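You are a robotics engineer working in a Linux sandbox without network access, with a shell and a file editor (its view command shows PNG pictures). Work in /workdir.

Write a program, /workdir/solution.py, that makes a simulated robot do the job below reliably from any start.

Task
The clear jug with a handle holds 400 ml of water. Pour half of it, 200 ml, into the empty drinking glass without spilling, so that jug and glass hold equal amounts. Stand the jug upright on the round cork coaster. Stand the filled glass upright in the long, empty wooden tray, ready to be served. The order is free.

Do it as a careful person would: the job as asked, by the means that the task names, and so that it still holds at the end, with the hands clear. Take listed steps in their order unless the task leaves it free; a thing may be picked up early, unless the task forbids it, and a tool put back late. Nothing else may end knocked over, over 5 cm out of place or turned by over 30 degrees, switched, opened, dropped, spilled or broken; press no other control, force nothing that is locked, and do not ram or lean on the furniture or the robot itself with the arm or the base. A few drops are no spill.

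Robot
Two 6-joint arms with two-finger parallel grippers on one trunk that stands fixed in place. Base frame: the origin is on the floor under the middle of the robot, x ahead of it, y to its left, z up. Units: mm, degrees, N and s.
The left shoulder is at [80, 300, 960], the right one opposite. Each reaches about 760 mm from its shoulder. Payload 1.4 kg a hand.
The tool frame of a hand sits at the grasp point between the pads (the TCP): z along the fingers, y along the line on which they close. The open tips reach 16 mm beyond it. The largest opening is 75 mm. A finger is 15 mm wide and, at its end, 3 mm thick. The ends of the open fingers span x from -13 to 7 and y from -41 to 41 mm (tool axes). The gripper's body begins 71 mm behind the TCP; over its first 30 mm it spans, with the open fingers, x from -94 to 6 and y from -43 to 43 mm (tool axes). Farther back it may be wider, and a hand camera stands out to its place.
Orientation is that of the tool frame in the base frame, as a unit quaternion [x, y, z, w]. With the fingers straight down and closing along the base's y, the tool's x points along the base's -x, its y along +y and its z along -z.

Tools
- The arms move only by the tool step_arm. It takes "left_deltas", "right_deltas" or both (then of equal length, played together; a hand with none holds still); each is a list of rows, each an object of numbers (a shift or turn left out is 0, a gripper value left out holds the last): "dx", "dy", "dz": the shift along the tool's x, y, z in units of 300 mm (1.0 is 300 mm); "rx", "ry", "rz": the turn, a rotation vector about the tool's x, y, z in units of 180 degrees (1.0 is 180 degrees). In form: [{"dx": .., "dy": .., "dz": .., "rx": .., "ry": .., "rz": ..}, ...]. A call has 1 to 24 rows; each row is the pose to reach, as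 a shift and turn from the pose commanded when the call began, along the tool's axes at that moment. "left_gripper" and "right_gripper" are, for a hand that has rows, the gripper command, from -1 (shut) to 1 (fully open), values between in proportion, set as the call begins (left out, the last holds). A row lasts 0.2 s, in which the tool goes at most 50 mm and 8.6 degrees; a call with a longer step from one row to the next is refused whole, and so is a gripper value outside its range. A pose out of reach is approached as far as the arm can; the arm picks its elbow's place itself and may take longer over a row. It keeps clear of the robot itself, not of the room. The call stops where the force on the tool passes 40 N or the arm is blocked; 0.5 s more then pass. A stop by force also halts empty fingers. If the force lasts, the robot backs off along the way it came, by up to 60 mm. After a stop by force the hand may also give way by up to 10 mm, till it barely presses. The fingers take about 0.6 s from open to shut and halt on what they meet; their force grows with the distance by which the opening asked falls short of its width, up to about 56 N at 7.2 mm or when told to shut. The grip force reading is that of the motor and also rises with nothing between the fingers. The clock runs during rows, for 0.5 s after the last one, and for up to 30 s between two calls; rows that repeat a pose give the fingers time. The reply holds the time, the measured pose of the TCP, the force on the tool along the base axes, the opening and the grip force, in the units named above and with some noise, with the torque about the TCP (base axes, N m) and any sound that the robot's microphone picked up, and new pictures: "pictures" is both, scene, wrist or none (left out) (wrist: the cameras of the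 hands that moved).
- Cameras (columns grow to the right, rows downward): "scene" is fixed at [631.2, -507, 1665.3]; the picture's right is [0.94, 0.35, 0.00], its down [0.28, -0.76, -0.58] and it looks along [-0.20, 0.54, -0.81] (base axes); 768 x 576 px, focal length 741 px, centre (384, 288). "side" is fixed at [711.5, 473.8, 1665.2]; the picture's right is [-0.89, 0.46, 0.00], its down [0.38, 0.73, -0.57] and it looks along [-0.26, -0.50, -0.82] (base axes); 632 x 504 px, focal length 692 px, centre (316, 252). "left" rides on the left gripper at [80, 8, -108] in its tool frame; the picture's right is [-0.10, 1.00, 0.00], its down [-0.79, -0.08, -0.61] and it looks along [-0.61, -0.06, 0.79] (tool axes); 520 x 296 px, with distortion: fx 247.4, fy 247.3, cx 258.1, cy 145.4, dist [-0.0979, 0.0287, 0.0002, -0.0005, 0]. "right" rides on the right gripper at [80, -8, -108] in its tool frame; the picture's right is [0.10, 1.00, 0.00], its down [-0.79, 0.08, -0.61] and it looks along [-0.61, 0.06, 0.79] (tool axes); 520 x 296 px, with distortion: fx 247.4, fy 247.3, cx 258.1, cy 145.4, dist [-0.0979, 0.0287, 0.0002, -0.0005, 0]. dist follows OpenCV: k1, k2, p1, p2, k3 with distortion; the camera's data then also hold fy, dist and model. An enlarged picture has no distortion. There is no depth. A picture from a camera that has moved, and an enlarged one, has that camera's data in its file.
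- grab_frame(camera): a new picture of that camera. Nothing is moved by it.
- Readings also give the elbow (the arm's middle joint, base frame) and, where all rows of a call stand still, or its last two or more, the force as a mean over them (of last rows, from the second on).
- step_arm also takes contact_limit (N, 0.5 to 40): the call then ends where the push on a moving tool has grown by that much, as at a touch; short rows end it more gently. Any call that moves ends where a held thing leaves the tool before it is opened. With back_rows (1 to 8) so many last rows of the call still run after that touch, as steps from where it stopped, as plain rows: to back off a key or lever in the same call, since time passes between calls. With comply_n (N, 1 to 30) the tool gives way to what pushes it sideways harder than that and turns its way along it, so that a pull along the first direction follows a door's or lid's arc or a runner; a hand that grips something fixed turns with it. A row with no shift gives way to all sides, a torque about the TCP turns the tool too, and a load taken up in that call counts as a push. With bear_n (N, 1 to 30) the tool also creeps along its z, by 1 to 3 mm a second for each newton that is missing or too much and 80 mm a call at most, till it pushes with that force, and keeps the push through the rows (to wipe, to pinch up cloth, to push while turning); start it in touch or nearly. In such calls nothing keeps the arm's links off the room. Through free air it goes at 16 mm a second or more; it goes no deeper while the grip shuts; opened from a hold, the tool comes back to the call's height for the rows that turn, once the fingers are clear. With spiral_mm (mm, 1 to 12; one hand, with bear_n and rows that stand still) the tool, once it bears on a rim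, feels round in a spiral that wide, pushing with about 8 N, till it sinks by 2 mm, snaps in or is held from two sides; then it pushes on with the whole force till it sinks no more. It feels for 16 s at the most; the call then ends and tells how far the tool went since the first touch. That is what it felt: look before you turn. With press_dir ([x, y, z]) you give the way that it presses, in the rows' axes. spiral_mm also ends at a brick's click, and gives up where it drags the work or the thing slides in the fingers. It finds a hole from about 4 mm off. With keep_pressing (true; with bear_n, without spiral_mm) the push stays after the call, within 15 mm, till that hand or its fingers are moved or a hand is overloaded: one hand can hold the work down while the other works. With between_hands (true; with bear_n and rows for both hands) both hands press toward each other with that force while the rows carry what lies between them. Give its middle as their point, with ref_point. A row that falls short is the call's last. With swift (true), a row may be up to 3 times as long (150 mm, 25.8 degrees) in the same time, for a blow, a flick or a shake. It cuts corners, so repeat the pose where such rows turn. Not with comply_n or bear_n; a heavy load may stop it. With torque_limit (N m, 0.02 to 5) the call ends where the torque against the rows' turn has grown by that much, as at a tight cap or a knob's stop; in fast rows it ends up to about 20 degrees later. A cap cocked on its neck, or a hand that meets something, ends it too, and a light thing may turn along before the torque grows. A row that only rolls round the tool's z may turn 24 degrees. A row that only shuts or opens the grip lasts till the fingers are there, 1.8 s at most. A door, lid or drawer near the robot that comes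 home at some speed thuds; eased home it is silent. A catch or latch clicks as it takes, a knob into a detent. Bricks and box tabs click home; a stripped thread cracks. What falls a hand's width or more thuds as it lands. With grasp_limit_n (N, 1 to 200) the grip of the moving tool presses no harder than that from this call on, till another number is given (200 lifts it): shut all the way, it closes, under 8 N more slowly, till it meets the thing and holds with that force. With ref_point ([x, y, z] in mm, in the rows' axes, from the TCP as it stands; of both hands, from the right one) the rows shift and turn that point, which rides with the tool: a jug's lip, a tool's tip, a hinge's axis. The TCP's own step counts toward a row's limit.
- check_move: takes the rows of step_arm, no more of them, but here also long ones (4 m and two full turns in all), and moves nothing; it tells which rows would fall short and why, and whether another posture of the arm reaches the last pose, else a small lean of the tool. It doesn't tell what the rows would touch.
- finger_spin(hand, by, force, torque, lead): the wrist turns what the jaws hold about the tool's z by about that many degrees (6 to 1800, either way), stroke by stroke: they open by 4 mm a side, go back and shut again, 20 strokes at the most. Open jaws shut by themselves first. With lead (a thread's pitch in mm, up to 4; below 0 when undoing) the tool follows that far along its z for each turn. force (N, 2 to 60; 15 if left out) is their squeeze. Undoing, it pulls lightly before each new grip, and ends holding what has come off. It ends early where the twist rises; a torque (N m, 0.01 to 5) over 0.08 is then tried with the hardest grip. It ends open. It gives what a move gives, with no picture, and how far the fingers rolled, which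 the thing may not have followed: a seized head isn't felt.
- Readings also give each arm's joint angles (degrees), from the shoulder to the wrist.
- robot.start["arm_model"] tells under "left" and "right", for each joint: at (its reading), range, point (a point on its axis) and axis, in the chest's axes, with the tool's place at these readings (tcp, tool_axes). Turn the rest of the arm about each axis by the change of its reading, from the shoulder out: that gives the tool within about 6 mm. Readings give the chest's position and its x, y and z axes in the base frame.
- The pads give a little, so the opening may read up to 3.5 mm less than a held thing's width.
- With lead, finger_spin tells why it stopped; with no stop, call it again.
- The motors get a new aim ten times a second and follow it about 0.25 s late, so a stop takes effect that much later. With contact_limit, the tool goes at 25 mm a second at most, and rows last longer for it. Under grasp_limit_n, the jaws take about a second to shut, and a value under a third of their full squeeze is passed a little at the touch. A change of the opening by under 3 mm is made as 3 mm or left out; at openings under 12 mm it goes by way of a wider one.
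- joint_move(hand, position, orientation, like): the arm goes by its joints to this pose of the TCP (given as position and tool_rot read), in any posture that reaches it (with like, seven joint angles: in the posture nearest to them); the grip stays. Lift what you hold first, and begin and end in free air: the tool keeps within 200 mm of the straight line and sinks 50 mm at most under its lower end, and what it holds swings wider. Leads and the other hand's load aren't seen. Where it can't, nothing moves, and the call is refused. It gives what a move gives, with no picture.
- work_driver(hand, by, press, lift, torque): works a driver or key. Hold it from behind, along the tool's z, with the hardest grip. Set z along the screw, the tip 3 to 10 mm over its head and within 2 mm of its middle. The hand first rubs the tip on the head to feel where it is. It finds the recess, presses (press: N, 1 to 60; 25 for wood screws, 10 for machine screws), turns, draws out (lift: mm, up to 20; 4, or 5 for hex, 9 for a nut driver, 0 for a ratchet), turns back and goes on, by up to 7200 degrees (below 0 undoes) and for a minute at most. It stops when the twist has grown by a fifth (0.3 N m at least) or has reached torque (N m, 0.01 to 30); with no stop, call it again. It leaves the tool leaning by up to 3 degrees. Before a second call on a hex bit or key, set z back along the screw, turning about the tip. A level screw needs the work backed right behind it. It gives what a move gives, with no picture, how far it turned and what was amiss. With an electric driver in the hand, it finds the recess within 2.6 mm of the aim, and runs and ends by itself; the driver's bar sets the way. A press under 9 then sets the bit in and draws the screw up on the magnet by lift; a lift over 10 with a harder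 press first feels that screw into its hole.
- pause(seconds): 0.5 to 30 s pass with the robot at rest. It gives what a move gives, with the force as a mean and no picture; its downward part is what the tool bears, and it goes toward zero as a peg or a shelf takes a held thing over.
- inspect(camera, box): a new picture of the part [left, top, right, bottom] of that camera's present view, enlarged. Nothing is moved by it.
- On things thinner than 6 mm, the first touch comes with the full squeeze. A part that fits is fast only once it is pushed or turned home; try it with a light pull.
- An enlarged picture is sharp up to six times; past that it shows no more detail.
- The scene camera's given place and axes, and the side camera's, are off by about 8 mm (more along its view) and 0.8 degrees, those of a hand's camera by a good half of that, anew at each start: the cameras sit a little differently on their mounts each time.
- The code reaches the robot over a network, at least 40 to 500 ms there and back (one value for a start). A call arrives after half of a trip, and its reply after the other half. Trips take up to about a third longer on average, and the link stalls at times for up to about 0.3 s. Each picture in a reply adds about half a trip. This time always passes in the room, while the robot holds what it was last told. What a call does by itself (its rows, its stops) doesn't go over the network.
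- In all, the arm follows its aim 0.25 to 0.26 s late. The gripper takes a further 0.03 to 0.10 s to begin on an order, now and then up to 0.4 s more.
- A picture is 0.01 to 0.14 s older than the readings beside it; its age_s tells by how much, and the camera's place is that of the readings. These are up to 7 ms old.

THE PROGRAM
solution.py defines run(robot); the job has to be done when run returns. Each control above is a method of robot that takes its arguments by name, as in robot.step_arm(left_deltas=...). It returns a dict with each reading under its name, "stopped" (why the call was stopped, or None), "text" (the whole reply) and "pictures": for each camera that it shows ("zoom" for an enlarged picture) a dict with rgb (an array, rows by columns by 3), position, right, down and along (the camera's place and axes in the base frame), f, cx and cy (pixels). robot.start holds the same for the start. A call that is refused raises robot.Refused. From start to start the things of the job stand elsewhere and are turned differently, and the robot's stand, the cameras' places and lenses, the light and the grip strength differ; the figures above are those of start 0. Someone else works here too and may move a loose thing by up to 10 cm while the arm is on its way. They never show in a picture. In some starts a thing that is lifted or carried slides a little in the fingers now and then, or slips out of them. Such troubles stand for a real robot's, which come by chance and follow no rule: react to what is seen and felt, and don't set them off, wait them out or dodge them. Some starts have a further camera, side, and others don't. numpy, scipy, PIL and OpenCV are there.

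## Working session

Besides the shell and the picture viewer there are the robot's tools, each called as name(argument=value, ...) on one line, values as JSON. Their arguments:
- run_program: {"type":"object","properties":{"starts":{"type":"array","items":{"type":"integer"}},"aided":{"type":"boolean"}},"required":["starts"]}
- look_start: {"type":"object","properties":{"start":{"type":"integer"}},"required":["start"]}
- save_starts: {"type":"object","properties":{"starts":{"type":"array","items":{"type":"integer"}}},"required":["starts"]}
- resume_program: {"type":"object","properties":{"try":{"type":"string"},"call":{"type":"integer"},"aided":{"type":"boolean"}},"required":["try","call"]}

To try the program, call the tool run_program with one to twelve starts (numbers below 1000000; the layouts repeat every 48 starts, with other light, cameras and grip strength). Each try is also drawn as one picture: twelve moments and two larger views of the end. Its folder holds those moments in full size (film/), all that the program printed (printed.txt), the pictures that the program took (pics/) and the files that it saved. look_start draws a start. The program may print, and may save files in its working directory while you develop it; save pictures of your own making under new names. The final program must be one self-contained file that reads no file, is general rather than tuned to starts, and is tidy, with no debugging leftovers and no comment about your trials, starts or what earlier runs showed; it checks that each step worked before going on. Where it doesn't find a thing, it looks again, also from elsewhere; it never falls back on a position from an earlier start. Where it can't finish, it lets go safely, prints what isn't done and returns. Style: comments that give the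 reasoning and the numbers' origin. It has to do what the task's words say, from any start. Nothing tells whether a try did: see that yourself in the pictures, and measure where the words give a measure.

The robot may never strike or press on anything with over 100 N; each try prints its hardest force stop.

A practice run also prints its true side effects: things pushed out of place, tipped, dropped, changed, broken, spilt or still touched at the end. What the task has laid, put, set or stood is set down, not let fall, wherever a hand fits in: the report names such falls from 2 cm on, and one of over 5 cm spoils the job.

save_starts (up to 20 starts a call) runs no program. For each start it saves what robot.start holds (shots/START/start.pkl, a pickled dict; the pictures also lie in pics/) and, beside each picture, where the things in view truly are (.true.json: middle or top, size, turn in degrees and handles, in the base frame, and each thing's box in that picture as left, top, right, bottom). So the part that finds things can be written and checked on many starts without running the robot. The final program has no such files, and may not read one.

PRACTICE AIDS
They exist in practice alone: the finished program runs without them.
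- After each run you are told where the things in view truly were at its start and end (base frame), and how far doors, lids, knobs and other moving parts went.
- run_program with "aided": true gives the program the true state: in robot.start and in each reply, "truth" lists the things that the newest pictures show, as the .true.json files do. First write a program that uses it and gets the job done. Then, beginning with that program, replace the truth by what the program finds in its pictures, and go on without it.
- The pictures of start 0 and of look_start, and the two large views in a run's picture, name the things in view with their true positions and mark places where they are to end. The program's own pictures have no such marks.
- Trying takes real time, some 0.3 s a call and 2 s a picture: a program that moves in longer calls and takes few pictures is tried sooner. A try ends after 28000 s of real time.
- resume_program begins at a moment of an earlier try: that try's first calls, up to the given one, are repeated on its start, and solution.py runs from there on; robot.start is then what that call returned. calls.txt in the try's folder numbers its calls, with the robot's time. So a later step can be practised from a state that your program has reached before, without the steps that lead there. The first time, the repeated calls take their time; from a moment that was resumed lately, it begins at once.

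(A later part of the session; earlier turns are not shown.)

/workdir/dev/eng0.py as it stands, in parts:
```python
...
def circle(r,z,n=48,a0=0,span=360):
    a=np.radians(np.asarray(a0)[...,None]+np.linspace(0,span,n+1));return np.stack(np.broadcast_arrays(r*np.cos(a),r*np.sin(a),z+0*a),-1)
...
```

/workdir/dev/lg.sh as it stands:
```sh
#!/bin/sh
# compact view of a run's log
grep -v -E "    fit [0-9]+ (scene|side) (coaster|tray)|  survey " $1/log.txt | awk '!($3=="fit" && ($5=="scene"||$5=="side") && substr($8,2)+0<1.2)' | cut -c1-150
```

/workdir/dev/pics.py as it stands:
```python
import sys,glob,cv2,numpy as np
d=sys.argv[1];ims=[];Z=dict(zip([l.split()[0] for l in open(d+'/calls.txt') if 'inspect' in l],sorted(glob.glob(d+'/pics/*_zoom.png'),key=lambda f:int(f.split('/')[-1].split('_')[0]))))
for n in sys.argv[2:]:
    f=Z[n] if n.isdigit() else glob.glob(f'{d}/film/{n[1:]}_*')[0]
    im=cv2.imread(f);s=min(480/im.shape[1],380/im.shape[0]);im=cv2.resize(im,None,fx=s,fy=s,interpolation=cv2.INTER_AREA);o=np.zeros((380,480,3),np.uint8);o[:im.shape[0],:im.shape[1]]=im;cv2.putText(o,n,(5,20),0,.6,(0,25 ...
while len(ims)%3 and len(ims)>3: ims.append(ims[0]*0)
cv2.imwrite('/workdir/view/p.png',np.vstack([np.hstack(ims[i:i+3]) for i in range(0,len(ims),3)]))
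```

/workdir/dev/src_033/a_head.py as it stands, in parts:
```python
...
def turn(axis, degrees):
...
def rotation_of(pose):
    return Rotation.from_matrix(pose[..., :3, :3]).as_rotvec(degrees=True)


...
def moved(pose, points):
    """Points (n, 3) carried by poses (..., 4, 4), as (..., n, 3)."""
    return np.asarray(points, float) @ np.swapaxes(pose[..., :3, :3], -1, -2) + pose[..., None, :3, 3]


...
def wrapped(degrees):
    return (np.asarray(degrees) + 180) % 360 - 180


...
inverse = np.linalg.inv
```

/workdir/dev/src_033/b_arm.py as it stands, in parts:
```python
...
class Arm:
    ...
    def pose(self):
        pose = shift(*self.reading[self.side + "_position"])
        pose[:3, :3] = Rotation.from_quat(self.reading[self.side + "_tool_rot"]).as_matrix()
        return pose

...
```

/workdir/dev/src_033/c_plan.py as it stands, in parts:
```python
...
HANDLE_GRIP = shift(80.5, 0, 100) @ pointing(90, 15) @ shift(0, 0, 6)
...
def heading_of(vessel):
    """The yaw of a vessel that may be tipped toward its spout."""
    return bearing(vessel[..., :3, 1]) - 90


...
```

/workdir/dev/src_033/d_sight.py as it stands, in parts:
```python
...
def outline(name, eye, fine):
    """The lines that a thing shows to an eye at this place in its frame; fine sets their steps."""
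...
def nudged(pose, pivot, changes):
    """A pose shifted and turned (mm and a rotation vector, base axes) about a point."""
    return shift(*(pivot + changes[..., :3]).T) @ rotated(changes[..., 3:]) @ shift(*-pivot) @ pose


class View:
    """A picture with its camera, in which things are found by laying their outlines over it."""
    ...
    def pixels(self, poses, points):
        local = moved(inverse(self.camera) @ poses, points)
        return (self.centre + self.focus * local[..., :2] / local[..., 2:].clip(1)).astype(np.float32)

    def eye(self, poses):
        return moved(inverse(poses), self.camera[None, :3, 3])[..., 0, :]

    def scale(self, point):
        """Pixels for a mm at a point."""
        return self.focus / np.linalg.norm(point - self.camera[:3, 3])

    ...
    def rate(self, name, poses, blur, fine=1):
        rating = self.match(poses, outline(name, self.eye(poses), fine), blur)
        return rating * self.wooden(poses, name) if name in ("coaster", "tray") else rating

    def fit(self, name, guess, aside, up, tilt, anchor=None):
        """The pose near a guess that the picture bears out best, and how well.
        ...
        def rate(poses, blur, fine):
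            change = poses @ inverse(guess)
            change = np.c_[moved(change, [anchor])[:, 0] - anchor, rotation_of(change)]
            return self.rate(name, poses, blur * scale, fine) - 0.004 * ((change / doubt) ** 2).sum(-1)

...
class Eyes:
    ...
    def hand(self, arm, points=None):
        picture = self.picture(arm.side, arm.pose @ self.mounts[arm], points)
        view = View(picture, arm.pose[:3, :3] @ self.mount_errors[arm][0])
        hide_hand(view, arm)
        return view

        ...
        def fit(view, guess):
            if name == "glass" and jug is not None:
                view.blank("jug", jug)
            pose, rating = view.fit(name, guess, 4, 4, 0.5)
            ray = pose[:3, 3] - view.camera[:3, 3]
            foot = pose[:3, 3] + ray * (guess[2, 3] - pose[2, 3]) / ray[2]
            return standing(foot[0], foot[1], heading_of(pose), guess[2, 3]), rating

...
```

View /workdir/runs/033_start2/film.png

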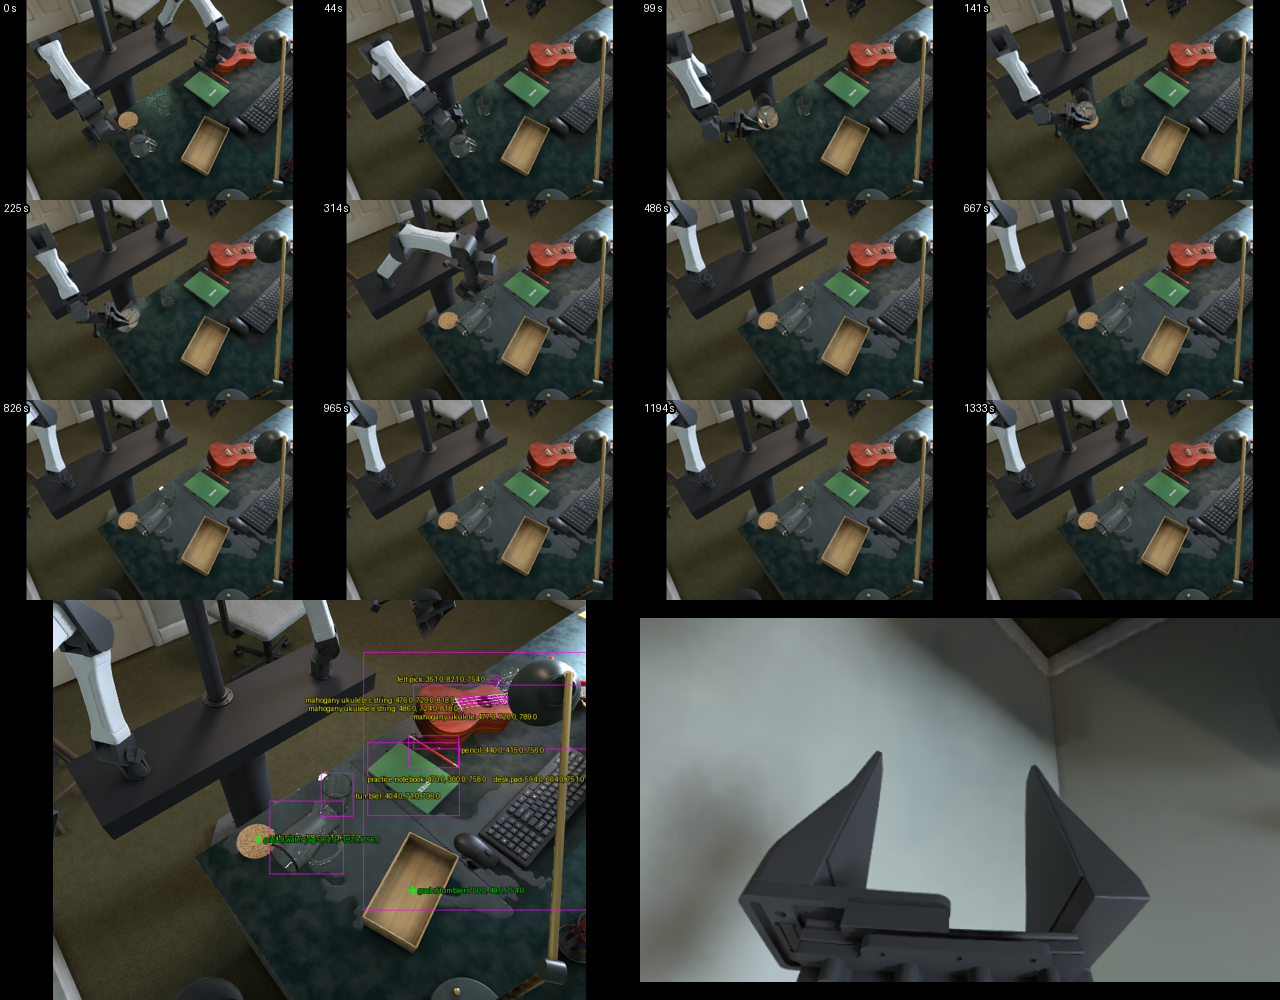

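```bash
cd /workdir; python dev/pics.py runs/033_start2 129 138 144 145 151 152; dev/lg.sh runs/033_start8 | awk '$1>=96 && $1<=140' | head -60
```

```text
 96 123.8 took 15.2
 98 125.0     fit 98 scene jug 0.43 s1.7 from guess [-11   5   5] err [  0   6 -11] tilt 1/1 yaw 0
 98 125.0     fit 98 scene jug 0.38 s1.7 from guess [-36 -11   2] err [ -1   6 -11] tilt 1/1 yaw 0
 98 125.0     fit 98 scene jug 0.39 s1.7 from guess [15 21 -2] err [  0   6 -11] tilt 1/1 yaw 0
 98 125.0   sight foot [ 423. -206.  767.] tilt 1 slid [-1.  2. -3.]
101 125.0     fit 101 scene glass 0.32 s3.2 from guess [-1  4 -5] err [ 7 -3 -5] tilt 0/0
102 125.0     fit 102 side glass 0.49 s3.1 from guess [-1  0 -3] err [10 -4 -3] tilt 0/0
106 140.5   mount left [-1.7  0.5  5.1] 1.03
107 140.5     fit 107 left glass 0.66 s2.0 from guess [-15   2   5] err [-3 -2  5] tilt 3/0
107 140.5   locate glass 0.66 [-9  6  2] err [1 1 2] tilt 0/0
109 140.5     fit 109 scene glass 0.05 s3.3 from guess [-1  0 -1] err [-100   43   -1] tilt 0/0
110 140.5     fit 110 scene glass 0.10 s3.2 from guess [ 2 -3  1] err [-14 -82   1] tilt 0/0
111 140.5     fit 111 scene glass 0.04 s3.3 from guess [1 0 0] err [106  89   0] tilt 0/0
113 140.5     fit 113 side glass 0.14 s3.3 from guess [ 3  2 -3] err [  24 -115   -3] tilt 1/0
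114 140.5     fit 114 side glass 0.08 s3.3 from guess [-2  0  0] err [ 98 -78   0] tilt 0/0
115 140.5     fit 115 side glass 0.11 s3.3 from guess [-1  5  0] err [ 24 -85   0] tilt 0/0
115 140.5 FILL
116 140.5     fit 116 left jug 0.22 s0.7 from guess [10  3 16] err [14  2  0] tilt 39/39 yaw -1
116 140.5     fit 116 left jug 0.21 s0.7 from guess [-19 -14   8] err [  8 -16  -6] tilt 37/39 yaw -1
116 140.5     fit 116 left jug 0.17 s0.7 from guess [-24   5  10] err [-22   4  -3] tilt 40/39 yaw 0
116 140.5 TROUBLE the jug's mouth is not to be seen
117 147.6   tip 40.0 read 40.2 miss 1
117 147.6 CLEAR
120 155.4 DELIVER
122 156.7     fit 122 scene jug 0.45 s2.1 from guess [-6 12  4] err [  0   8 -11] tilt 35/38 yaw -1
122 156.7   sight foot [ 392. -110.  823.] tilt 35 slid [ 1. -3. -1.]
124 156.7     fit 124 scene glass 0.06 s3.2 from guess [ 0 -2 -1] err [-28 -69  -1] tilt 0/0
125 156.7     fit 125 scene glass 0.09 s3.3 from guess [1 3 2] err [-66  10   2] tilt 0/0
126 156.7     fit 126 scene glass 0.07 s3.3 from guess [1 1 1] err [-84  32   1] tilt 0/0
128 156.7     fit 128 side glass 0.14 s3.3 from guess [ 0 -1  3] err [  25 -114    3] tilt 1/0
129 156.7     fit 129 side glass 0.09 s3.2 from guess [-3  1  0] err [102 -75   0] tilt 0/0
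130 156.7     fit 130 side glass 0.10 s3.3 from guess [-1  3  1] err [ 26 -84   1] tilt 0/0
130 156.7   landing room 16 [ 429. -209.  756.] lift 42 lean 0
133 167.3     fit 133 scene jug 0.36 s1.7 from guess [  7 -11  -9] err [  1   4 -10] tilt 7/6 yaw 1
133 167.3     fit 133 scene jug 0.32 s1.7 from guess [-16 -25  -9] err [  1   4 -10] tilt 7/6 yaw 1
133 167.3     fit 133 scene jug 0.32 s1.7 from guess [ 28   2 -17] err [  2   3 -10] tilt 7/6 yaw 0
134 167.3     fit 134 side jug 0.57 s1.8 from guess [ 14 -19 -15] err [  8  -3 -15] tilt 8/6 yaw 1
134 167.3   sight foot [ 443. -229.  779.] tilt 8 slid [ 1.  5. -5.]
137 167.3     fit 137 scene glass 0.33 s3.2 from guess [-2  4 -5] err [ 7 -3 -5] tilt 0/0
138 167.3     fit 138 side glass 0.49 s3.1 from guess [-1  0 -3] err [10 -4 -3] tilt 0/0
```

View /workdir/view/p.png

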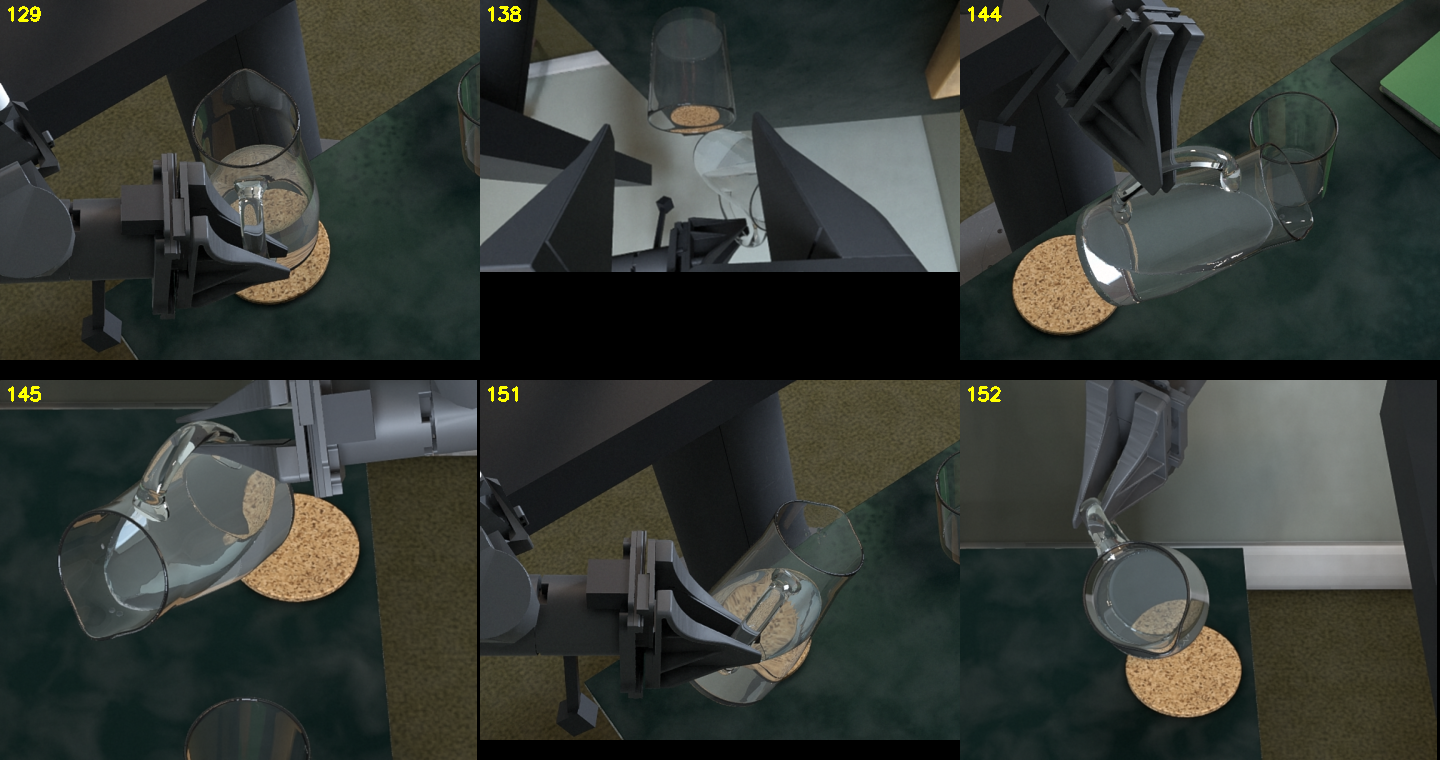

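```bash
cd /workdir; cat dev/slide.py; ls runs/033_start2/pics | sed -n '1,6p'; cat runs/033_start2/pics/$(ls runs/033_start2/pics | grep json | sed -n 10p)
```

```text
import sys,pickle,re
for f in('a_head','b_arm','c_plan'): exec(open(f'/workdir/src/{f}.py').read())
for d in sys.argv[1:]:
    F=pickle.load(open(d+'/fits.pkl','rb'));L=open(d+'/log.txt').read().split('\n');print(d)
    G=None;out='';cand=[]
    for l in L:
        w=l.split()
        if len(w)<3: continue
        n=int(w[0])
        if w[2]=='TAKE': G=np.eye(4);name=w[3];print(out);out=' '.join(w[:1]+w[3:])+': ';cand=[]
        if w[2]=='fit': cand+=[f for f in F if f['n']==int(w[3]) and f['args'][0] in(9,11) and f['args'][1] in(6,11)]
        if w[2] in('sight','mouth') and cand:
            f=max(cand,key=lambda f:f['rating']);cand=[];G=inverse(f['pose'])@f['guess']@G
            out+='%d%s%s '%(n,w[2][0],str(Rotation.from_matrix(G[:3,:3]).as_rotvec(degrees=True).round().astype(int).tolist()).replace(' ',''))
    print(out[:400])
000_left.json
000_left.png
000_right.json
000_right.png
000_scene.json
000_scene.png
{"position": [428.1, 518.9, 1654.6], "right": [-1.0, 0.0016, 0.0], "down": [0.0013, 0.8092, -0.5875], "along": [-0.0009, -0.5875, -0.8092], "f": 1971.5, "cx": 495.4, "cy": 432.8, "age_s": 0.068}
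```

```bash
cd /workdir; cat > dev/refit.py <<'EOF'
"""helpers: load logged fits of a run with their pictures"""
import sys,pickle,glob,json
for f in('a_head','b_arm','c_plan','d_sight'): exec(open(f'/workdir/src/{f}.py').read())
np.set_printoptions(precision=1,suppress=True,linewidth=200,legacy='1.25')
_N={'jug':'water jug','glass':'tumbler','coaster':'coaster','tray':'string tray'}
def load(d):
    Z=dict(zip([int(l.split()[0]) for l in open(d+'/calls.txt') if 'inspect' in l],sorted(glob.glob(d+'/pics/*_zoom.png'),key=lambda f:int(f.split('/')[-1].split('_')[0]))))
    F=pickle.load(open(d+'/fits.pkl','rb'))
    for f in F: f['file']=Z.get(f['n'])
    return F
def view_of(f):
    p=json.load(open(f['file'][:-4]+'.json'));p['rgb']=cv2.imread(f['file'])[...,::-1].copy();p['position']=np.array(p['position'])
    v=View(p);v.camera=f['camera'].copy();v.free=np.unpackbits(f['free'])[:v.free.size].reshape(v.free.shape);return v
def err(name,pose,truth):
    for t in truth:
        if t['name']==_N[name] and 'centre' in t:
            c=moved(pose,[{'jug':[18,0,84],'glass':[0,0,46],'coaster':[0,0,3],'tray':[0,0,20]}[name]])[0]
            return 'err %s tilt %.0f/%s'%((c-t['centre']).round().astype(int),np.degrees(np.arccos(min(1,pose[2,2]))),t['tilt'])+(' yaw %.0f'%wrapped(heading_of(pose)-t['yaw']) if name=='jug' else '')
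    return ''
def draw(v,name,poses,size=None):
    im=v.rgb[...,::-1].clip(0,255).astype(np.uint8).copy()
    for P,c in zip(poses,[(0,255,0),(0,0,255),(255,0,255)]):
        for l in outline(name,v.eye(P),3):
            for u in v.pixels(P,l): cv2.circle(im,tuple(int(round(x)) for x in u),1,c,-1)
    return im
EOF
python - <<'EOF'
exec(open('dev/refit.py').read())
F=load('runs/033_start2')
for n in (129,138,144,145,151,152):
    f=[f for f in F if f['n']==n and f['name']=='jug'][0];v=view_of(f)
    J=f['guess'];hand=J@HANDLE_GRIP
    best=max(((*v.fit('jug',hand@turn('y',s)@inverse(HANDLE_GRIP),9,7,6,hand[:3,3]),s) for s in range(-60,61,15)),key=lambda x:x[1])
    P=best[0];print(n,f['cam'],'%.2f'%best[1],best[2],err('jug',P,f['truth']),'rot',rotation_of(inverse(J)@P),'tcp in jug',(inverse(P)@hand)[:3,3])
EOF
```

```text
129 scene 0.44 0 err [ -3   6 -10] tilt 4/2 yaw 0 rot [-1.6  4.3 -1.9] tcp in jug [ 85.6   6.7 103.6]
138 left 0.27 30 err [ -9  -3 -12] tilt 68/62 yaw 20 rot [-24.1 -25.8  -5.1] tcp in jug [80.1 -6.2 97.5]
144 scene 0.15 45 err [ -1  17 -16] tilt 57/62 yaw 4 rot [-41.9  -7.3 -12.9] tcp in jug [90.8 -8.9 98.4]
145 side 0.17 60 err [-30  39  12] tilt 69/61 yaw -7 rot [-63.7   2.7   1.4] tcp in jug [87.  10.7 99.1]
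151 scene 0.17 -60 err [-19   0   8] tilt 69/38 yaw 51 rot [68.3 -4.8 11.2] tcp in jug [81.1  8.6 91.5]
152 side 0.33 45 err [-7  6 -4] tilt 41/38 yaw 7 rot [-41.1  -5.2 -10.4] tcp in jug [ 77.4 -17.2 101.2]
```

```bash
cd /workdir; python - <<'EOF'
exec(open('dev/refit.py').read())
F=load('runs/033_start2');ims=[]
for n in (138,144,145,151,152):
    f=[f for f in F if f['n']==n and f['name']=='jug'][0];v=view_of(f)
    J=f['guess'];hand=J@HANDLE_GRIP;t=[t for t in f['truth'] if t['name']=='water jug'][0]
    if n==138: print(t)
    R=np.random.default_rng(1)
    P=nudged(hand@turn('y',40)@inverse(HANDLE_GRIP),hand[:3,3],R.standard_normal((30000,6))*[10,10,10,15,15,15])
    sc=v.scale(hand[:3,3]);r=v.rate('jug',P,2.5*sc)
    best=max((v.fit('jug',P[k],4,4,3,hand[:3,3]) for k in np.argsort(-r)[:12]),key=lambda x:x[1])
    P=best[0];print(n,f['cam'],'%.2f'%best[1],err('jug',P,f['truth']),'rot',rotation_of(inverse(J)@P),'tcp in jug',(inverse(P)@hand)[:3,3])
    im=draw(v,'jug',[P]);s=min(640/im.shape[1],480/im.shape[0]);im=cv2.resize(im,None,fx=s,fy=s,interpolation=cv2.INTER_AREA);o=np.zeros((480,640,3),np.uint8);o[:im.shape[0],:im.shape[1]]=im;ims.append(o)
cv2.imwrite('view/p.png',np.vstack([np.hstack(ims[1:3]),np.hstack(ims[3:5])]))
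EOF
```

```text
{'name': 'water jug', 'centre': [437.0, -80.0, 890.0], 'size': [140.0, 95.0, 168.0], 'yaw': -126.0, 'tilt': 62, 'foot_top_z': [788.0, 992.0], 'handles': [[431.0, -88.0, 957.0]]}
138 left 0.41 err [-26 -19 -26] tilt 79/62 yaw 23 rot [-18.8 -38.5  -7. ] tcp in jug [ 92.7  12.3 105.8]
144 scene 0.45 err [ -2  11 -23] tilt 61/62 yaw 1 rot [-30.6 -21.5 -31. ] tcp in jug [93.3 18.9 99.5]
145 side 0.56 err [8 3 2] tilt 61/61 yaw 4 rot [-30.2 -20.9 -26.7] tcp in jug [72.4  0.2 87.2]
151 scene 0.50 err [  0   7 -13] tilt 36/38 yaw -13 rot [-30.4 -20.8 -27.8] tcp in jug [ 82.   -0.2 100.4]
152 side 0.59 err [  4 -12 -18] tilt 37/38 yaw -14 rot [-31.7 -21.2 -28.6] tcp in jug [ 68.   -0.1 114.2]
```

View /workdir/view/p.png

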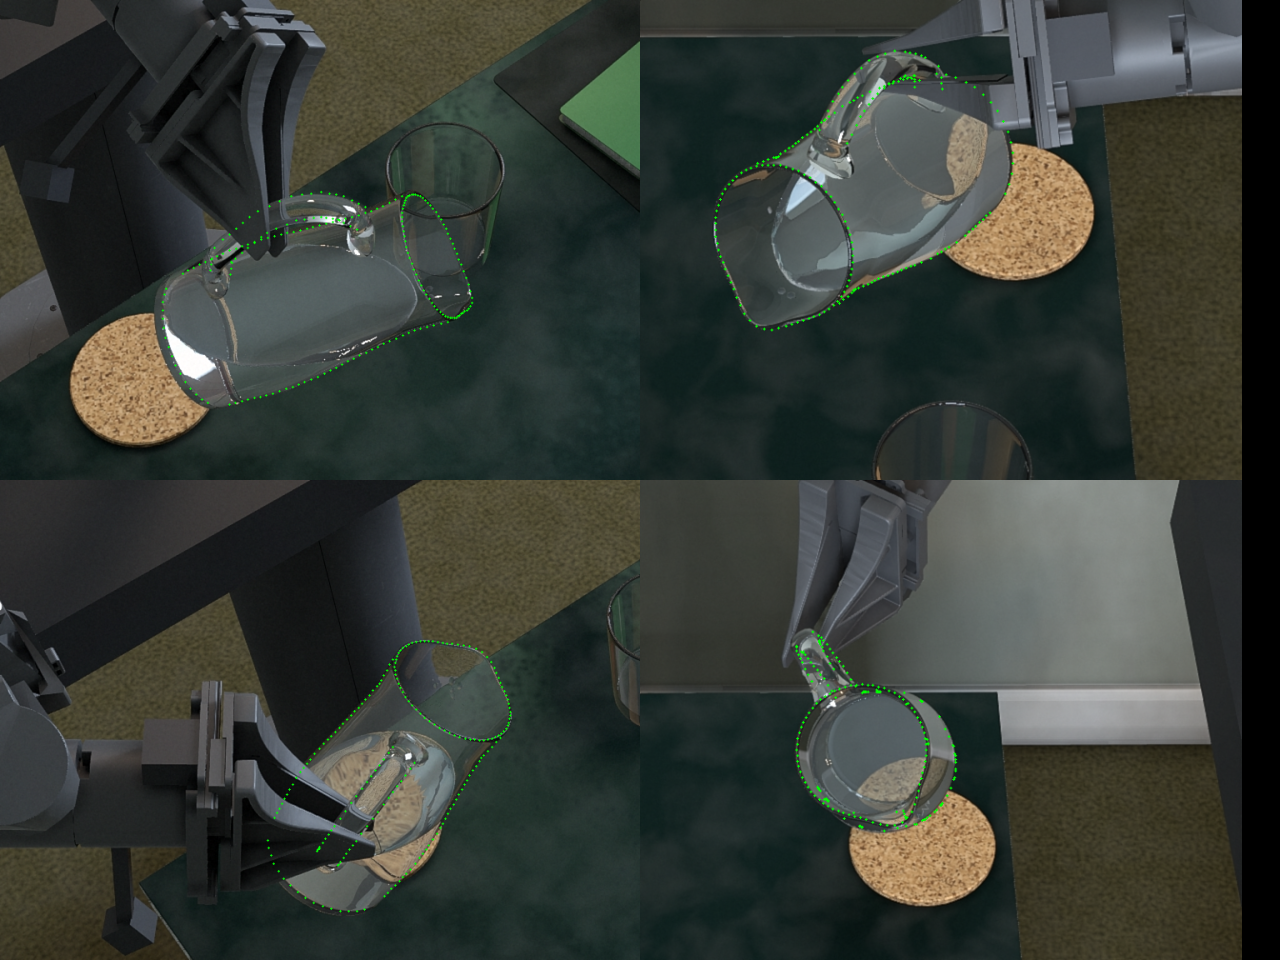

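```bash
cd /workdir; dev/lg.sh runs/033_start9 | awk '$1<=125' | grep -v "fit.*scene glass\|fit.*side glass" | cut -c1-130 | tail -n +8 | head -130
```

```text
 19  22.9     fit 19 right jug 0.65 s1.0 from guess [10 32  9] err [5 8 9] tilt 3/0 yaw -0
 19  22.9   locate jug 0.65 [-1 32  2] err [-1  8  2] tilt 0/0 yaw -0
 19  22.9   water jug 68.8:0.61 (395 ml) 116.2:0.28 (636 ml) [0]
 22  22.9     fit 22 scene jug 0.27 s1.9 from guess [0 0 0] err [0 4 0] tilt 0/0 yaw -1
 22  22.9 TAKE jug right handle
 26  31.6     fit 26 right jug 0.31 s1.1 from guess [ 6 -1  2] err [ 1 -1  2] tilt 3/0 yaw -4
 26  31.6   locate jug 0.31 [1 2 3] err [-1 -1  3] tilt 0/0 yaw -4
 29  31.6     fit 29 scene jug 0.20 s1.9 from guess [ 0  2 -2] err [-40 108  -2] tilt 0/0 yaw -91
 30  31.6     fit 30 scene jug 0.18 s1.9 from guess [ 0 -1  1] err [-55  93   1] tilt 1/0 yaw 149
 31  31.6     fit 31 scene jug 0.18 s1.9 from guess [1 0 0] err [-35 116   0] tilt 0/0 yaw 147
 40  46.9 took 14.0
 42  48.0     fit 42 scene jug 0.14 s1.8 from guess [-12  -1   7] err [-4  3 17] tilt 8/7 yaw -9
 42  48.0     fit 42 scene jug 0.11 s1.7 from guess [17 11  7] err [20 14 17] tilt 14/7 yaw -19
 42  48.0     fit 42 scene jug 0.18 s1.8 from guess [-11  16  -3] err [-12   7   7] tilt 17/7 yaw 0
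 43  48.0     fit 43 side jug 0.65 s1.7 from guess [-3  4 -6] err [-4 16  6] tilt 7/7 yaw -2
 43  48.0   sight foot [ 475. -161.  775.] tilt 7 slid [ 4.  4. -4.]
 55  64.1   mount left [ 3.2 -1.6 -4.3] 1.02
 56  64.1     fit 56 left glass 0.65 s1.8 from guess [  7 -30   5] err [ 4 -4  5] tilt 3/0
 56  64.1   locate glass 0.65 [  1 -26   2] err [ 0 -2  2] tilt 0/0
 64  64.1 FILL
 65  64.1     fit 65 left jug 0.30 s0.6 from guess [ 9 -8 -2] err [-2 15 -2] tilt 43/44 yaw -2
 65  64.1     fit 65 left jug 0.27 s0.6 from guess [-19 -18  -4] err [-2 15 -2] tilt 43/44 yaw -2
 65  64.1     fit 65 left jug 0.24 s0.6 from guess [38 -3 -6] err [-2 15 -2] tilt 43/44 yaw -2
 65  64.1   mouth lip [ 35.  -8. 147.] miss 21 tilt 42.9/40.0 lean -0 slid [ 1.  6. -5.]
 67  71.1     fit 67 left jug 0.29 s0.6 from guess [0 0 1] err [-1 16 -3] tilt 45/47 yaw -0
 67  71.1     fit 67 left jug 0.25 s0.6 from guess [-29 -10  -4] err [-1 16 -2] tilt 46/47 yaw -1
 67  71.1     fit 67 left jug 0.25 s0.6 from guess [32  4 -1] err [-1 16 -3] tilt 45/47 yaw -0
 67  71.1   mouth lip [ 15.   2. 156.] miss 5 tilt 45.5/46.0 lean -0 slid [ 1.  6. -5.]
 68  71.1     fit 68 left jug 0.30 s0.6 from guess [ 1 -1  0] err [-1 16 -3] tilt 46/47 yaw 0
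 68  71.1     fit 68 left jug 0.26 s0.6 from guess [-29 -10  -5] err [-1 16 -2] tilt 46/47 yaw -0
 68  71.1     fit 68 left jug 0.26 s0.6 from guess [32  4 -1] err [-1 16 -3] tilt 46/47 yaw 0
 68  71.1   mouth lip [ 15.   2. 156.] miss 5 tilt 45.6/46.0 lean -0 slid [ 1.  6. -6.]
 70  74.6     fit 70 left jug 0.26 s0.7 from guess [3 5 2] err [-1 18 -3] tilt 56/57 yaw 1
 70  74.6     fit 70 left jug 0.22 s0.7 from guess [-26  -8  -3] err [-3 16 -3] tilt 56/57 yaw -1
 70  74.6     fit 70 left jug 0.26 s0.6 from guess [  6 -18   9] err [-17  -2   1] tilt 60/57 yaw -8
 70  74.6   mouth lip [  5.   3. 130.] miss 7 tilt 56.3/56.0 lean -0 slid [ 0.  7. -6.]
 71  74.6   water glass 14.0:0.10 (7 ml) 31.5:-0.01 (70 ml) [57]
 72  74.6     fit 72 left jug 0.26 s0.6 from guess [0 1 0] err [-1 20 -3] tilt 56/57 yaw 1
 72  74.6     fit 72 left jug 0.23 s0.6 from guess [-27 -12  -6] err [-1 18 -3] tilt 56/57 yaw 1
 72  74.6     fit 72 left jug 0.25 s0.6 from guess [  2 -22   8] err [-17  -1   2] tilt 60/57 yaw -8
 72  74.6   mouth lip [  4.   3. 130.] miss 8 tilt 56.2/56.0 lean -0 slid [ 0.  7. -6.]
 73  77.4   tip 58.0 read 57.5 miss 3
 74  77.4   water glass 14.0:0.08 (7 ml) 31.0:-0.01 (68 ml) [59]
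 75  77.4     fit 75 left jug 0.29 s0.6 from guess [-24 -21   8] err [-15   2   2] tilt 61/59 yaw -6
 75  77.4     fit 75 left jug 0.24 s0.6 from guess [-27 -10  -6] err [-1 18 -2] tilt 57/59 yaw 2
 75  77.4     fit 75 left jug 0.28 s0.6 from guess [  6 -17   8] err [-14   3   2] tilt 61/59 yaw -6
 75  77.4   mouth lip [ 23.  -4. 124.] miss 12 tilt 60.9/58.0 lean -0 slid [ 8. 11. -5.]
 76  79.5   tip 60.0 read 59.8 miss 2
 77  79.5   water glass 14.0:0.08 (7 ml) 30.5:-0.01 (66 ml) [61]
 78  79.5     fit 78 left jug 0.30 s0.6 from guess [-26 -13   9] err [-15  10   1] tilt 63/61 yaw -9
 78  79.5     fit 78 left jug 0.22 s0.7 from guess [-40  -4  -9] err [-8 23 -4] tilt 58/61 yaw -5
 78  79.5     fit 78 left jug 0.29 s0.6 from guess [ 5 -9  8] err [-12  10   1] tilt 63/61 yaw -5
 78  79.5   mouth lip [ 16.   2. 118.] miss 6 tilt 63.2/60.0 lean -0 slid [ 9. 11. -3.]
 79  81.4   tip 61.1 read 60.7 miss 3
 80  81.4   water glass 14.0:0.09 (7 ml) 31.0:0.00 (68 ml) [62]
 81  81.4     fit 81 left jug 0.27 s0.7 from guess [-17   6  -3] err [-10  23  -4] tilt 59/62 yaw -5
 81  81.4     fit 81 left jug 0.22 s0.7 from guess [-27  -4  -2] err [ 0 24  0] tilt 61/62 yaw 1
 81  81.4     fit 81 left jug 0.29 s0.6 from guess [ 4 -9  8] err [-14   9   2] tilt 64/62 yaw -6
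 81  81.4   mouth lip [  4.   7. 120.] miss 11 tilt 58.6/61.1 lean -0 slid [ 6.  5. -3.]
 82  83.2   tip 62.2 read 62.0 miss 2
 83  83.2   water glass 14.0:0.09 (7 ml) 31.0:0.00 (68 ml) [63]
 84  83.2     fit 84 left jug 0.28 s0.6 from guess [-33 -30   4] err [-19  -8  -3] tilt 65/63 yaw -9
 84  83.2     fit 84 left jug 0.20 s0.7 from guess [-24  -7  -3] err [ 0 20 -2] tilt 62/63 yaw 0
 84  83.2     fit 84 left jug 0.29 s0.6 from guess [ -2 -26   4] err [-19  -8  -3] tilt 65/63 yaw -9
 84  83.2   mouth lip [ 31.  -8. 109.] miss 22 tilt 64.9/62.2 lean -0 slid [11. 10. -6.]
 85  85.4   tip 56.0 read 55.9 miss 3
 87  88.5   water glass 14.0:0.08 (7 ml) 31.0:0.01 (68 ml) [57]
 88  88.5     fit 88 left jug 0.26 s0.7 from guess [-8 11 -2] err [-2 28 -2] tilt 55/57 yaw -1
 88  88.5     fit 88 left jug 0.22 s0.7 from guess [-29   0  -1] err [ 0 29  2] tilt 57/57 yaw -0
 88  88.5     fit 88 left jug 0.26 s0.6 from guess [  3 -20   8] err [-15  -1   2] tilt 60/57 yaw -7
 88  88.5   mouth lip [ -1.   4. 133.] miss 14 tilt 54.6/56.0 lean -0 slid [ 3.  6. -7.]
 89  90.3   tip 56.0 read 55.5 miss 4
 90  90.3     fit 90 left jug 0.27 s0.7 from guess [-7 11 -1] err [-2 28 -2] tilt 55/57 yaw -1
 90  90.3     fit 90 left jug 0.23 s0.6 from guess [-28 -10  -6] err [ 0 18 -2] tilt 56/57 yaw 1
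 90  90.3     fit 90 left jug 0.26 s0.6 from guess [  4 -21   8] err [-15  -1   2] tilt 60/57 yaw -7
 90  90.3   mouth lip [ -1.   4. 133.] miss 14 tilt 54.5/56.0 lean -0 slid [ 3.  6. -7.]
 92  92.2     fit 92 left jug 0.30 s0.6 from guess [6 1 4] err [-1 28  0] tilt 57/58 yaw 3
 92  92.2     fit 92 left jug 0.27 s0.6 from guess [-20  -8  -2] err [-1 28  0] tilt 57/58 yaw 3
 92  92.2     fit 92 left jug 0.23 s0.6 from guess [ 18 -14   8] err [-7 15  1] tilt 59/58 yaw 2
 92  92.2   mouth lip [ 10.   4. 133.] miss 7 tilt 56.9/56.0 lean -0 slid [-0.  7. -4.]
 93  92.2   water glass 14.0:0.11 (7 ml) 31.0:-0.00 (68 ml) [58]
 94  92.2     fit 94 left jug 0.28 s0.6 from guess [-1  0  0] err [-1 28  0] tilt 57/58 yaw 3
 94  92.2     fit 94 left jug 0.24 s0.6 from guess [-25 -11  -6] err [-1 28  0] tilt 57/58 yaw 3
 94  92.2     fit 94 left jug 0.25 s0.6 from guess [21  2 -1] err [-3 26 -1] tilt 56/58 yaw 2
 94  92.2   mouth lip [  9.   4. 133.] miss 7 tilt 57.0/56.0 lean -0 slid [ 0.  7. -5.]
 95  95.2   tip 58.0 read 57.6 miss 1
 96  95.2   water glass 14.0:0.11 (7 ml) 31.2:0.00 (69 ml) [59]
 97  95.2     fit 97 left jug 0.29 s0.6 from guess [ 0 -4  2] err [-1 27  1] tilt 58/59 yaw -4
 97  95.2     fit 97 left jug 0.25 s0.6 from guess [-25 -15  -3] err [-1 27  1] tilt 58/59 yaw -4
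 97  95.2     fit 97 left jug 0.29 s0.6 from guess [  3 -20   8] err [-12  12   3] tilt 61/59 yaw -9
 97  95.2   mouth lip [ 15.   1. 124.] miss 5 tilt 58.0/58.0 lean -0 slid [ 1.  7. -4.]
 98  97.2   tip 60.0 read 60.0 miss 4
 99  97.2   water glass 14.0:0.10 (7 ml) 31.2:-0.00 (69 ml) [61]
100  97.2     fit 100 left jug 0.30 s0.7 from guess [-16   6  -5] err [-8 35 -4] tilt 57/61 yaw -10
100  97.2     fit 100 left jug 0.25 s0.7 from guess [-23 -21  -4] err [-1 20 -2] tilt 60/61 yaw -3
100  97.2     fit 100 left jug 0.31 s0.6 from guess [-1 -8  1] err [-15  20  -1] tilt 60/61 yaw -12
100  97.2   mouth lip [  6.   7. 117.] miss 9 tilt 57.3/60.0 lean -0 slid [ 7.  4. -3.]
101  99.0   tip 61.1 read 61.3 miss 6
102  99.0   water glass 14.0:0.10 (7 ml) 31.2:-0.01 (69 ml) [62]
103  99.0     fit 103 left jug 0.31 s0.7 from guess [-18   9  -9] err [-8 36 -7] tilt 57/62 yaw -9
103  99.0     fit 103 left jug 0.23 s0.7 from guess [-21 -16  -1] err [ 0 24  0] tilt 62/62 yaw -3
103  99.0     fit 103 left jug 0.32 s0.7 from guess [-2 -8  2] err [-15  20  -1] tilt 62/62 yaw -13
103  99.0   mouth lip [  3.   8. 114.] miss 11 tilt 56.5/61.1 lean -0 slid [ 8.  2. -4.]
104 100.9   tip 62.2 read 62.0 miss 3
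105 100.9   water glass 14.0:0.09 (7 ml) 31.0:-0.01 (68 ml) [63]
106 100.9     fit 106 left jug 0.28 s0.7 from guess [ 3 -6  3] err [ 0 24 -1] tilt 62/63 yaw -3
106 100.9     fit 106 left jug 0.25 s0.7 from guess [-22 -16  -2] err [ 0 24 -1] tilt 62/63 yaw -3
106 100.9     fit 106 left jug 0.29 s0.6 from guess [-12 -30   9] err [-20   2  -1] tilt 67/63 yaw -15
106 100.9   mouth lip [ 18.  -1. 111.] miss 7 tilt 62.5/62.2 lean -0 slid [-0.  7. -4.]
107 102.8   tip 63.3 read 63.8 miss 8
108 102.8   water glass 14.0:0.09 (7 ml) 31.0:0.06 (68 ml) [65]
109 102.8     fit 109 left jug 0.27 s0.7 from guess [ 3 -7  2] err [-1 21 -2] tilt 64/65 yaw -5
109 102.8     fit 109 left jug 0.24 s0.7 from guess [-21 -18  -2] err [ 0 22 -2] tilt 64/65 yaw -5
109 102.8     fit 109 left jug 0.28 s0.6 from guess [ -9 -20   8] err [-19  12  -2] tilt 69/65 yaw -17
109 102.8   mouth lip [ 23.  -2. 107.] miss 13 tilt 64.2/63.3 lean -0 slid [-0.  7. -4.]
110 104.7   tip 64.4 read 64.8 miss 6
111 104.7   water glass 16.0:0.39 (14 ml) 20.0:0.03 (28 ml) [66]
112 104.7     fit 112 left jug 0.28 s0.6 from guess [-33 -13  -4] err [-18  16  -6] tilt 62/66 yaw -15
112 104.7     fit 112 left jug 0.23 s0.7 from guess [22 10 15] err [15 40  7] tilt 72/66 yaw 11
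112 104.7     fit 112 left jug 0.26 s0.6 from guess [ -8 -24   5] err [-19   6  -3] tilt 68/66 yaw -15
112 104.7   mouth lip [ 21.  -2. 110.] miss 11 tilt 62.5/64.4 lean -0 slid [12.  4. -4.]
113 106.7   tip 65.5 read 65.7 miss 5
114 106.7   water glass 19.5:0.62 (26 ml) 14.0:0.18 (7 ml) [67]
115 106.7     fit 115 left jug 0.26 s0.6 from guess [-31 -10  -8] err [-17  17  -8] tilt 62/67 yaw -14
115 106.7     fit 115 left jug 0.25 s0.7 from guess [21  7 10] err [15 34  4] tilt 70/67 yaw 11
115 106.7     fit 115 left jug 0.27 s0.7 from guess [-6 -4 -6] err [-18  20  -7] tilt 63/67 yaw -16
115 106.7   mouth lip [ 19.  -0. 112.] miss 8 tilt 61.6/65.5 lean -0 slid [11.  3. -3.]
116 108.7   tip 66.6 read 66.7 miss 4
117 108.7   water glass 25.0:0.61 (46 ml) 15.8:0.15 (13 ml) [68]
118 108.7     fit 118 left jug 0.23 s0.7 from guess [24  8  7] err [ 7 31  1] tilt 68/68 yaw 3
```

```bash
cd /workdir; dev/lg.sh runs/033_start9 | awk '$1>=119 && $1<=215' | cut -c1-125 | grep -v "fit.* 0\.[01][0-9] " | head -70; grep "  survey" runs/033_start9/log.txt | head -12 | cut -c1-170
```

```text
119 111.4   tip 40.0 read 39.9 miss 1
119 111.4 CLEAR
122 118.5 DELIVER
124 119.7     fit 124 scene jug 0.21 s2.0 from guess [-14  -5  10] err [-6 26 18] tilt 39/41 yaw -1
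124 119.7     fit 124 scene jug 0.24 s2.0 from guess [-18   7   2] err [-23  29  14] tilt 34/41 yaw 1
125 119.7     fit 125 side jug 0.21 s1.8 from guess [-4  8  1] err [-4 36 10] tilt 38/41 yaw -2
125 119.7   sight foot [347. -36. 818.] tilt 40 slid [-0.  7. -4.]
133 119.7   landing room 12 [ 315. -112.  757.] lift 103 lean 2
136 132.0     fit 136 scene jug 0.20 s1.8 from guess [0 0 2] err [-8 16 13] tilt 2/4 yaw -1
137 132.0     fit 137 side jug 0.46 s1.7 from guess [ 0 -1 -1] err [-4 22 10] tilt 5/4 yaw 1
137 132.0   sight foot [ 315. -114.  851.] tilt 5 slid [ 3.  3. -6.]
140 132.0     fit 140 scene glass 0.22 s3.2 from guess [-1  2 -1] err [-2 25 -1] tilt 0/0
149 140.0     fit 149 side jug 0.50 s1.7 from guess [ 2  0 -1] err [-4 22  9] tilt 3/3 yaw 1
149 140.0   sight foot [ 318. -112.  855.] tilt 3 slid [ 3.  4. -6.]
150 146.3 WITHDRAW
158 158.7 SURVEYED off goal 5 342 fills [395.] poured 46
160 164.5   mount right [-0.1  0.9  1.2] 0.80
161 164.5     fit 161 right jug 0.48 s1.0 from guess [ 14 -14   6] err [ 4 11  7] tilt 3/0 yaw -2
161 164.5   locate jug 0.48 [  3 -14   3] err [-2 11  3] tilt 0/0 yaw -2
166 164.5     fit 166 scene jug 0.22 s1.9 from guess [ 1 -1  3] err [-79 180  -3] tilt 0/0 yaw 129
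169 164.5 TAKE jug right handle
173 175.3     fit 173 right jug 0.39 s1.3 from guess [ 11 -16  -3] err [ 3  2 -2] tilt 4/0 yaw 3
173 175.3   locate jug 0.39 [  4 -14   1] err [2 2 1] tilt 0/0 yaw 3
176 178.6     fit 176 right jug 0.37 s1.1 from guess [ 7 -3 -7] err [ 3 -1 -5] tilt 3/0 yaw 0
176 178.6   locate jug 0.37 [ 0 -2 -3] err [ 1 -1 -2] tilt 0/0 yaw 0
179 181.4     fit 179 right jug 0.39 s1.1 from guess [ 7 -2 -4] err [ 3  0 -3] tilt 4/0 yaw 2
179 181.4   locate jug 0.39 [0 0 1] err [2 1 1] tilt 0/0 yaw 2
191 193.4 took 15.4
193 194.7     fit 193 scene jug 0.35 s1.8 from guess [-1  1 -2] err [1 3 2] tilt 0/1 yaw -2
193 194.7     fit 193 scene jug 0.30 s1.8 from guess [-12 -25  -3] err [0 2 3] tilt 0/1 yaw -2
194 194.7     fit 194 side jug 0.37 s1.7 from guess [-1 -8  4] err [ 1 -4  7] tilt 2/1 yaw 0
194 194.7     fit 194 side jug 0.32 s1.7 from guess [-10 -34   1] err [ 1 -4  7] tilt 1/1 yaw -0
194 194.7     fit 194 side jug 0.33 s1.7 from guess [10 16 -2] err [ 1 -4  7] tilt 2/1 yaw 0
194 194.7   sight foot [ 319. -141.  783.] tilt 2 slid [ 2. -4. -2.]
205 211.3   mount left [ 3.2 -1.6 -4.3] 1.02
206 211.3     fit 206 left glass 0.64 s1.9 from guess [  1 -11   4] err [ 2 -5  4] tilt 2/0
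206 211.3   locate glass 0.64 [-4 -8  3] err [-1 -3  3] tilt 0/0
210 211.3 TROUBLE the glass has been moved
210 211.3 CLEAR
213 220.4 DELIVER
215 221.6     fit 215 scene jug 0.20 s2.0 from guess [-4 -6  2] err [-1  1 23] tilt 38/45 yaw -12
215 221.6     fit 215 scene jug 0.20 s1.9 from guess [-14  -8  -9] err [-5 -2 14] tilt 34/45 yaw -1
215 221.6     fit 215 scene jug 0.20 s2.0 from guess [22  0 -4] err [-1  2 23] tilt 38/45 yaw -12
 16  10.7   survey {'coaster': (315, -136), 'tray': (673, -53), 'jug': (478, -188), 'glass': (294, 103)} of 4 off [0. 0. 0.] [0. 0. 0.]
 22  22.9   survey {'coaster': (315, -136), 'tray': (673, -53), 'jug': (479, -191), 'glass': (294, 102)} of 4 off [0. 0. 0.] [0. 0. 0.]
 36  31.6   survey {'coaster': (315, -113), 'tray': (673, -31), 'jug': (479, -167)} of 4 off [-0.5 22.7  0. ] [-0.5 22.7  0. ]
 51  48.0   survey {'coaster': (316, -112), 'tray': (674, -29)} of 3 off [ 0.2 23.9  0. ] [ 0.2 23.9  0. ]
 64  64.1   survey {'coaster': (315, -112), 'tray': (674, -30)} of 3 off [ 0.2 23.9  0. ] [ 0.2 23.9  0. ]
133 119.7   survey {'coaster': (315, -112), 'tray': (674, -30)} of 3 off [ 0.2 23.9  0. ] [ 0.2 23.9  0. ]
145 132.0   survey {'coaster': (315, -112), 'tray': (674, -29)} of 3 off [ 0.2 23.9  0. ] [ 0.2 23.9  0. ]
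158 158.7   survey {'coaster': (315, -111), 'tray': (674, -29), 'jug': (312, -108), 'glass': (294, 127)} of 4 off [ 0.2 23.9  0. ] [ 0.2 23.9  0. ]
169 164.5   survey {'coaster': (314, -113), 'tray': (674, -30), 'glass': (295, 126)} of 4 off [ 0.2 23.9  0. ] [ 0.2 23.9  0. ]
187 181.4   survey {'coaster': (316, -120), 'tray': (676, -39), 'jug': (315, -116)} of 4 off [ 2.  14.2  0. ] [ 2.  14.2  0. ]
202 194.7   survey {'tray': (678, -50)} of 3 off [4.6 3.7 0. ] [4.6 3.7 0. ]
210 211.3   survey {'coaster': (320, -132), 'tray': (678, -50), 'glass': (300, 93)} of 3 off [4.6 3.7 0. ] [4.6 3.7 0. ]
```

```bash
cd /workdir; dev/lg.sh runs/033_start4 | awk '$1>=180 && $1<=232' | cut -c1-125 | grep -v "fit.* 0\.[01][0-9] " | head -40;  dev/lg.sh runs/033_start0 | awk '$1>=213' | cut -c1-125 | grep -v "fit.* 0\.[01][0-9] " | head -16; python - <<'EOF'
import glob,cv2,collections
print(collections.Counter(cv2.imread(f).shape[:2] for f in glob.glob('/workdir/runs/033_start7/pics/*zoom.png')).most_common(12))
EOF
```

```text
183 196.5     fit 183 scene glass 0.40 s3.2 from guess [0 0 0] err [-5  5  0] tilt 0/0
185 196.5 SURVEYED off goal 4 118 fills [386. 402.] poured 202
186 205.9   mount right [ 1.4 -0.4 -4.3] 0.80
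187 205.9     fit 187 right glass 0.33 s2.3 from guess [17 21 10] err [ 9 23 10] tilt 5/0
187 205.9   locate glass 0.33 [6 4 0] err [1 9 0] tilt 0/0
187 205.9 TROUBLE the glass is not where it was
187 205.9 CLEAR
192 211.9     fit 192 scene glass 0.40 s3.2 from guess [0 0 0] err [-5  5  0] tilt 0/0
194 211.9 SURVEYED off goal 8 118 fills [386. 402.] poured 202
195 221.8   mount right [ 1.4 -0.4 -4.3] 0.80
196 221.8     fit 196 right glass 0.34 s2.3 from guess [17 21 10] err [10 23 10] tilt 5/0
196 221.8   locate glass 0.34 [5 5 0] err [ 0 10  0] tilt 0/0
196 221.8 TROUBLE the glass is not where it was
196 221.8 CLEAR
201 227.8     fit 201 scene glass 0.41 s3.2 from guess [0 0 0] err [-5  5  0] tilt 0/0
203 227.8 SURVEYED off goal 8 118 fills [386. 402.] poured 202
204 238.7   mount right [ 1.4 -0.4 -4.3] 0.80
205 238.7     fit 205 right glass 0.35 s2.3 from guess [17 19 10] err [ 9 21 10] tilt 5/0
205 238.7   locate glass 0.35 [6 4 1] err [0 9 1] tilt 0/0
211 238.7     fit 211 scene glass 0.40 s3.2 from guess [0 0 0] err [-5  5  0] tilt 0/0
211 238.7 TAKE glass right pitch 30
215 248.9     fit 215 right glass 0.29 s2.4 from guess [6 2 9] err [2 8 9] tilt 3/0
215 248.9   locate glass 0.29 [ 0 -3 10] err [-1  5 10] tilt 0/0
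218 251.7     fit 218 right glass 0.29 s2.2 from guess [5 5 0] err [ 2  8 11] tilt 4/0
218 251.7   locate glass 0.29 [-1 -1  2] err [-2  4 12] tilt 0/0
224 251.7     fit 224 side jug 0.46 s1.7 from guess [2 3 1] err [-3  6  1] tilt 0/0 yaw 1
225 251.7     fit 225 side jug 0.20 s1.7 from guess [0 0 1] err [-24  -5  -6] tilt 0/0 yaw 46
232 267.7 took 7.5
232 267.7 DELIVER
213 253.5 took 5.9
213 253.5 DELIVER
215 254.7     fit 215 scene glass 0.40 s2.8 from guess [ 15 -13  -7] err [ 3 -1  1] tilt 9/10
215 254.7     fit 215 scene glass 0.41 s2.8 from guess [ -6  -1 -10] err [ 3 -1  1] tilt 10/10
216 254.7     fit 216 side glass 0.50 s2.5 from guess [ 14 -11   1] err [4 5 9] tilt 11/10
216 254.7   sight foot [499.  82. 820.] tilt 11 slid [9. 5. 0.]
218 254.7   landing room 14 [652. 121. 754.] lift 62 lean 0
221 262.3     fit 221 scene glass 0.29 s2.8 from guess [ 1 -6 -6] err [ 3 -1  2] tilt 4/5
221 262.3     fit 221 scene glass 0.23 s2.8 from guess [-23  -3 -14] err [ 3  1 -2] tilt 5/5
222 262.3     fit 222 side glass 0.55 s2.5 from guess [ 2 -3  4] err [ 4  5 11] tilt 2/5
222 262.3   sight foot [655. 119. 817.] tilt 2 slid [ 9.  7. -0.]
225 270.3     off aim left [ 5. -3. 14.] aim [-26.  34.  59.  13.  23. -11.] order [-25.  34.  59.  12.  23. -11.]
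225 270.3 WITHDRAW
229 276.7 CLEAR
229 276.7 TROUBLE the left hand finds no free way
229 276.7 CLEAR
[((295, 520), 70), ((576, 768), 43), ((504, 632), 25)]
```

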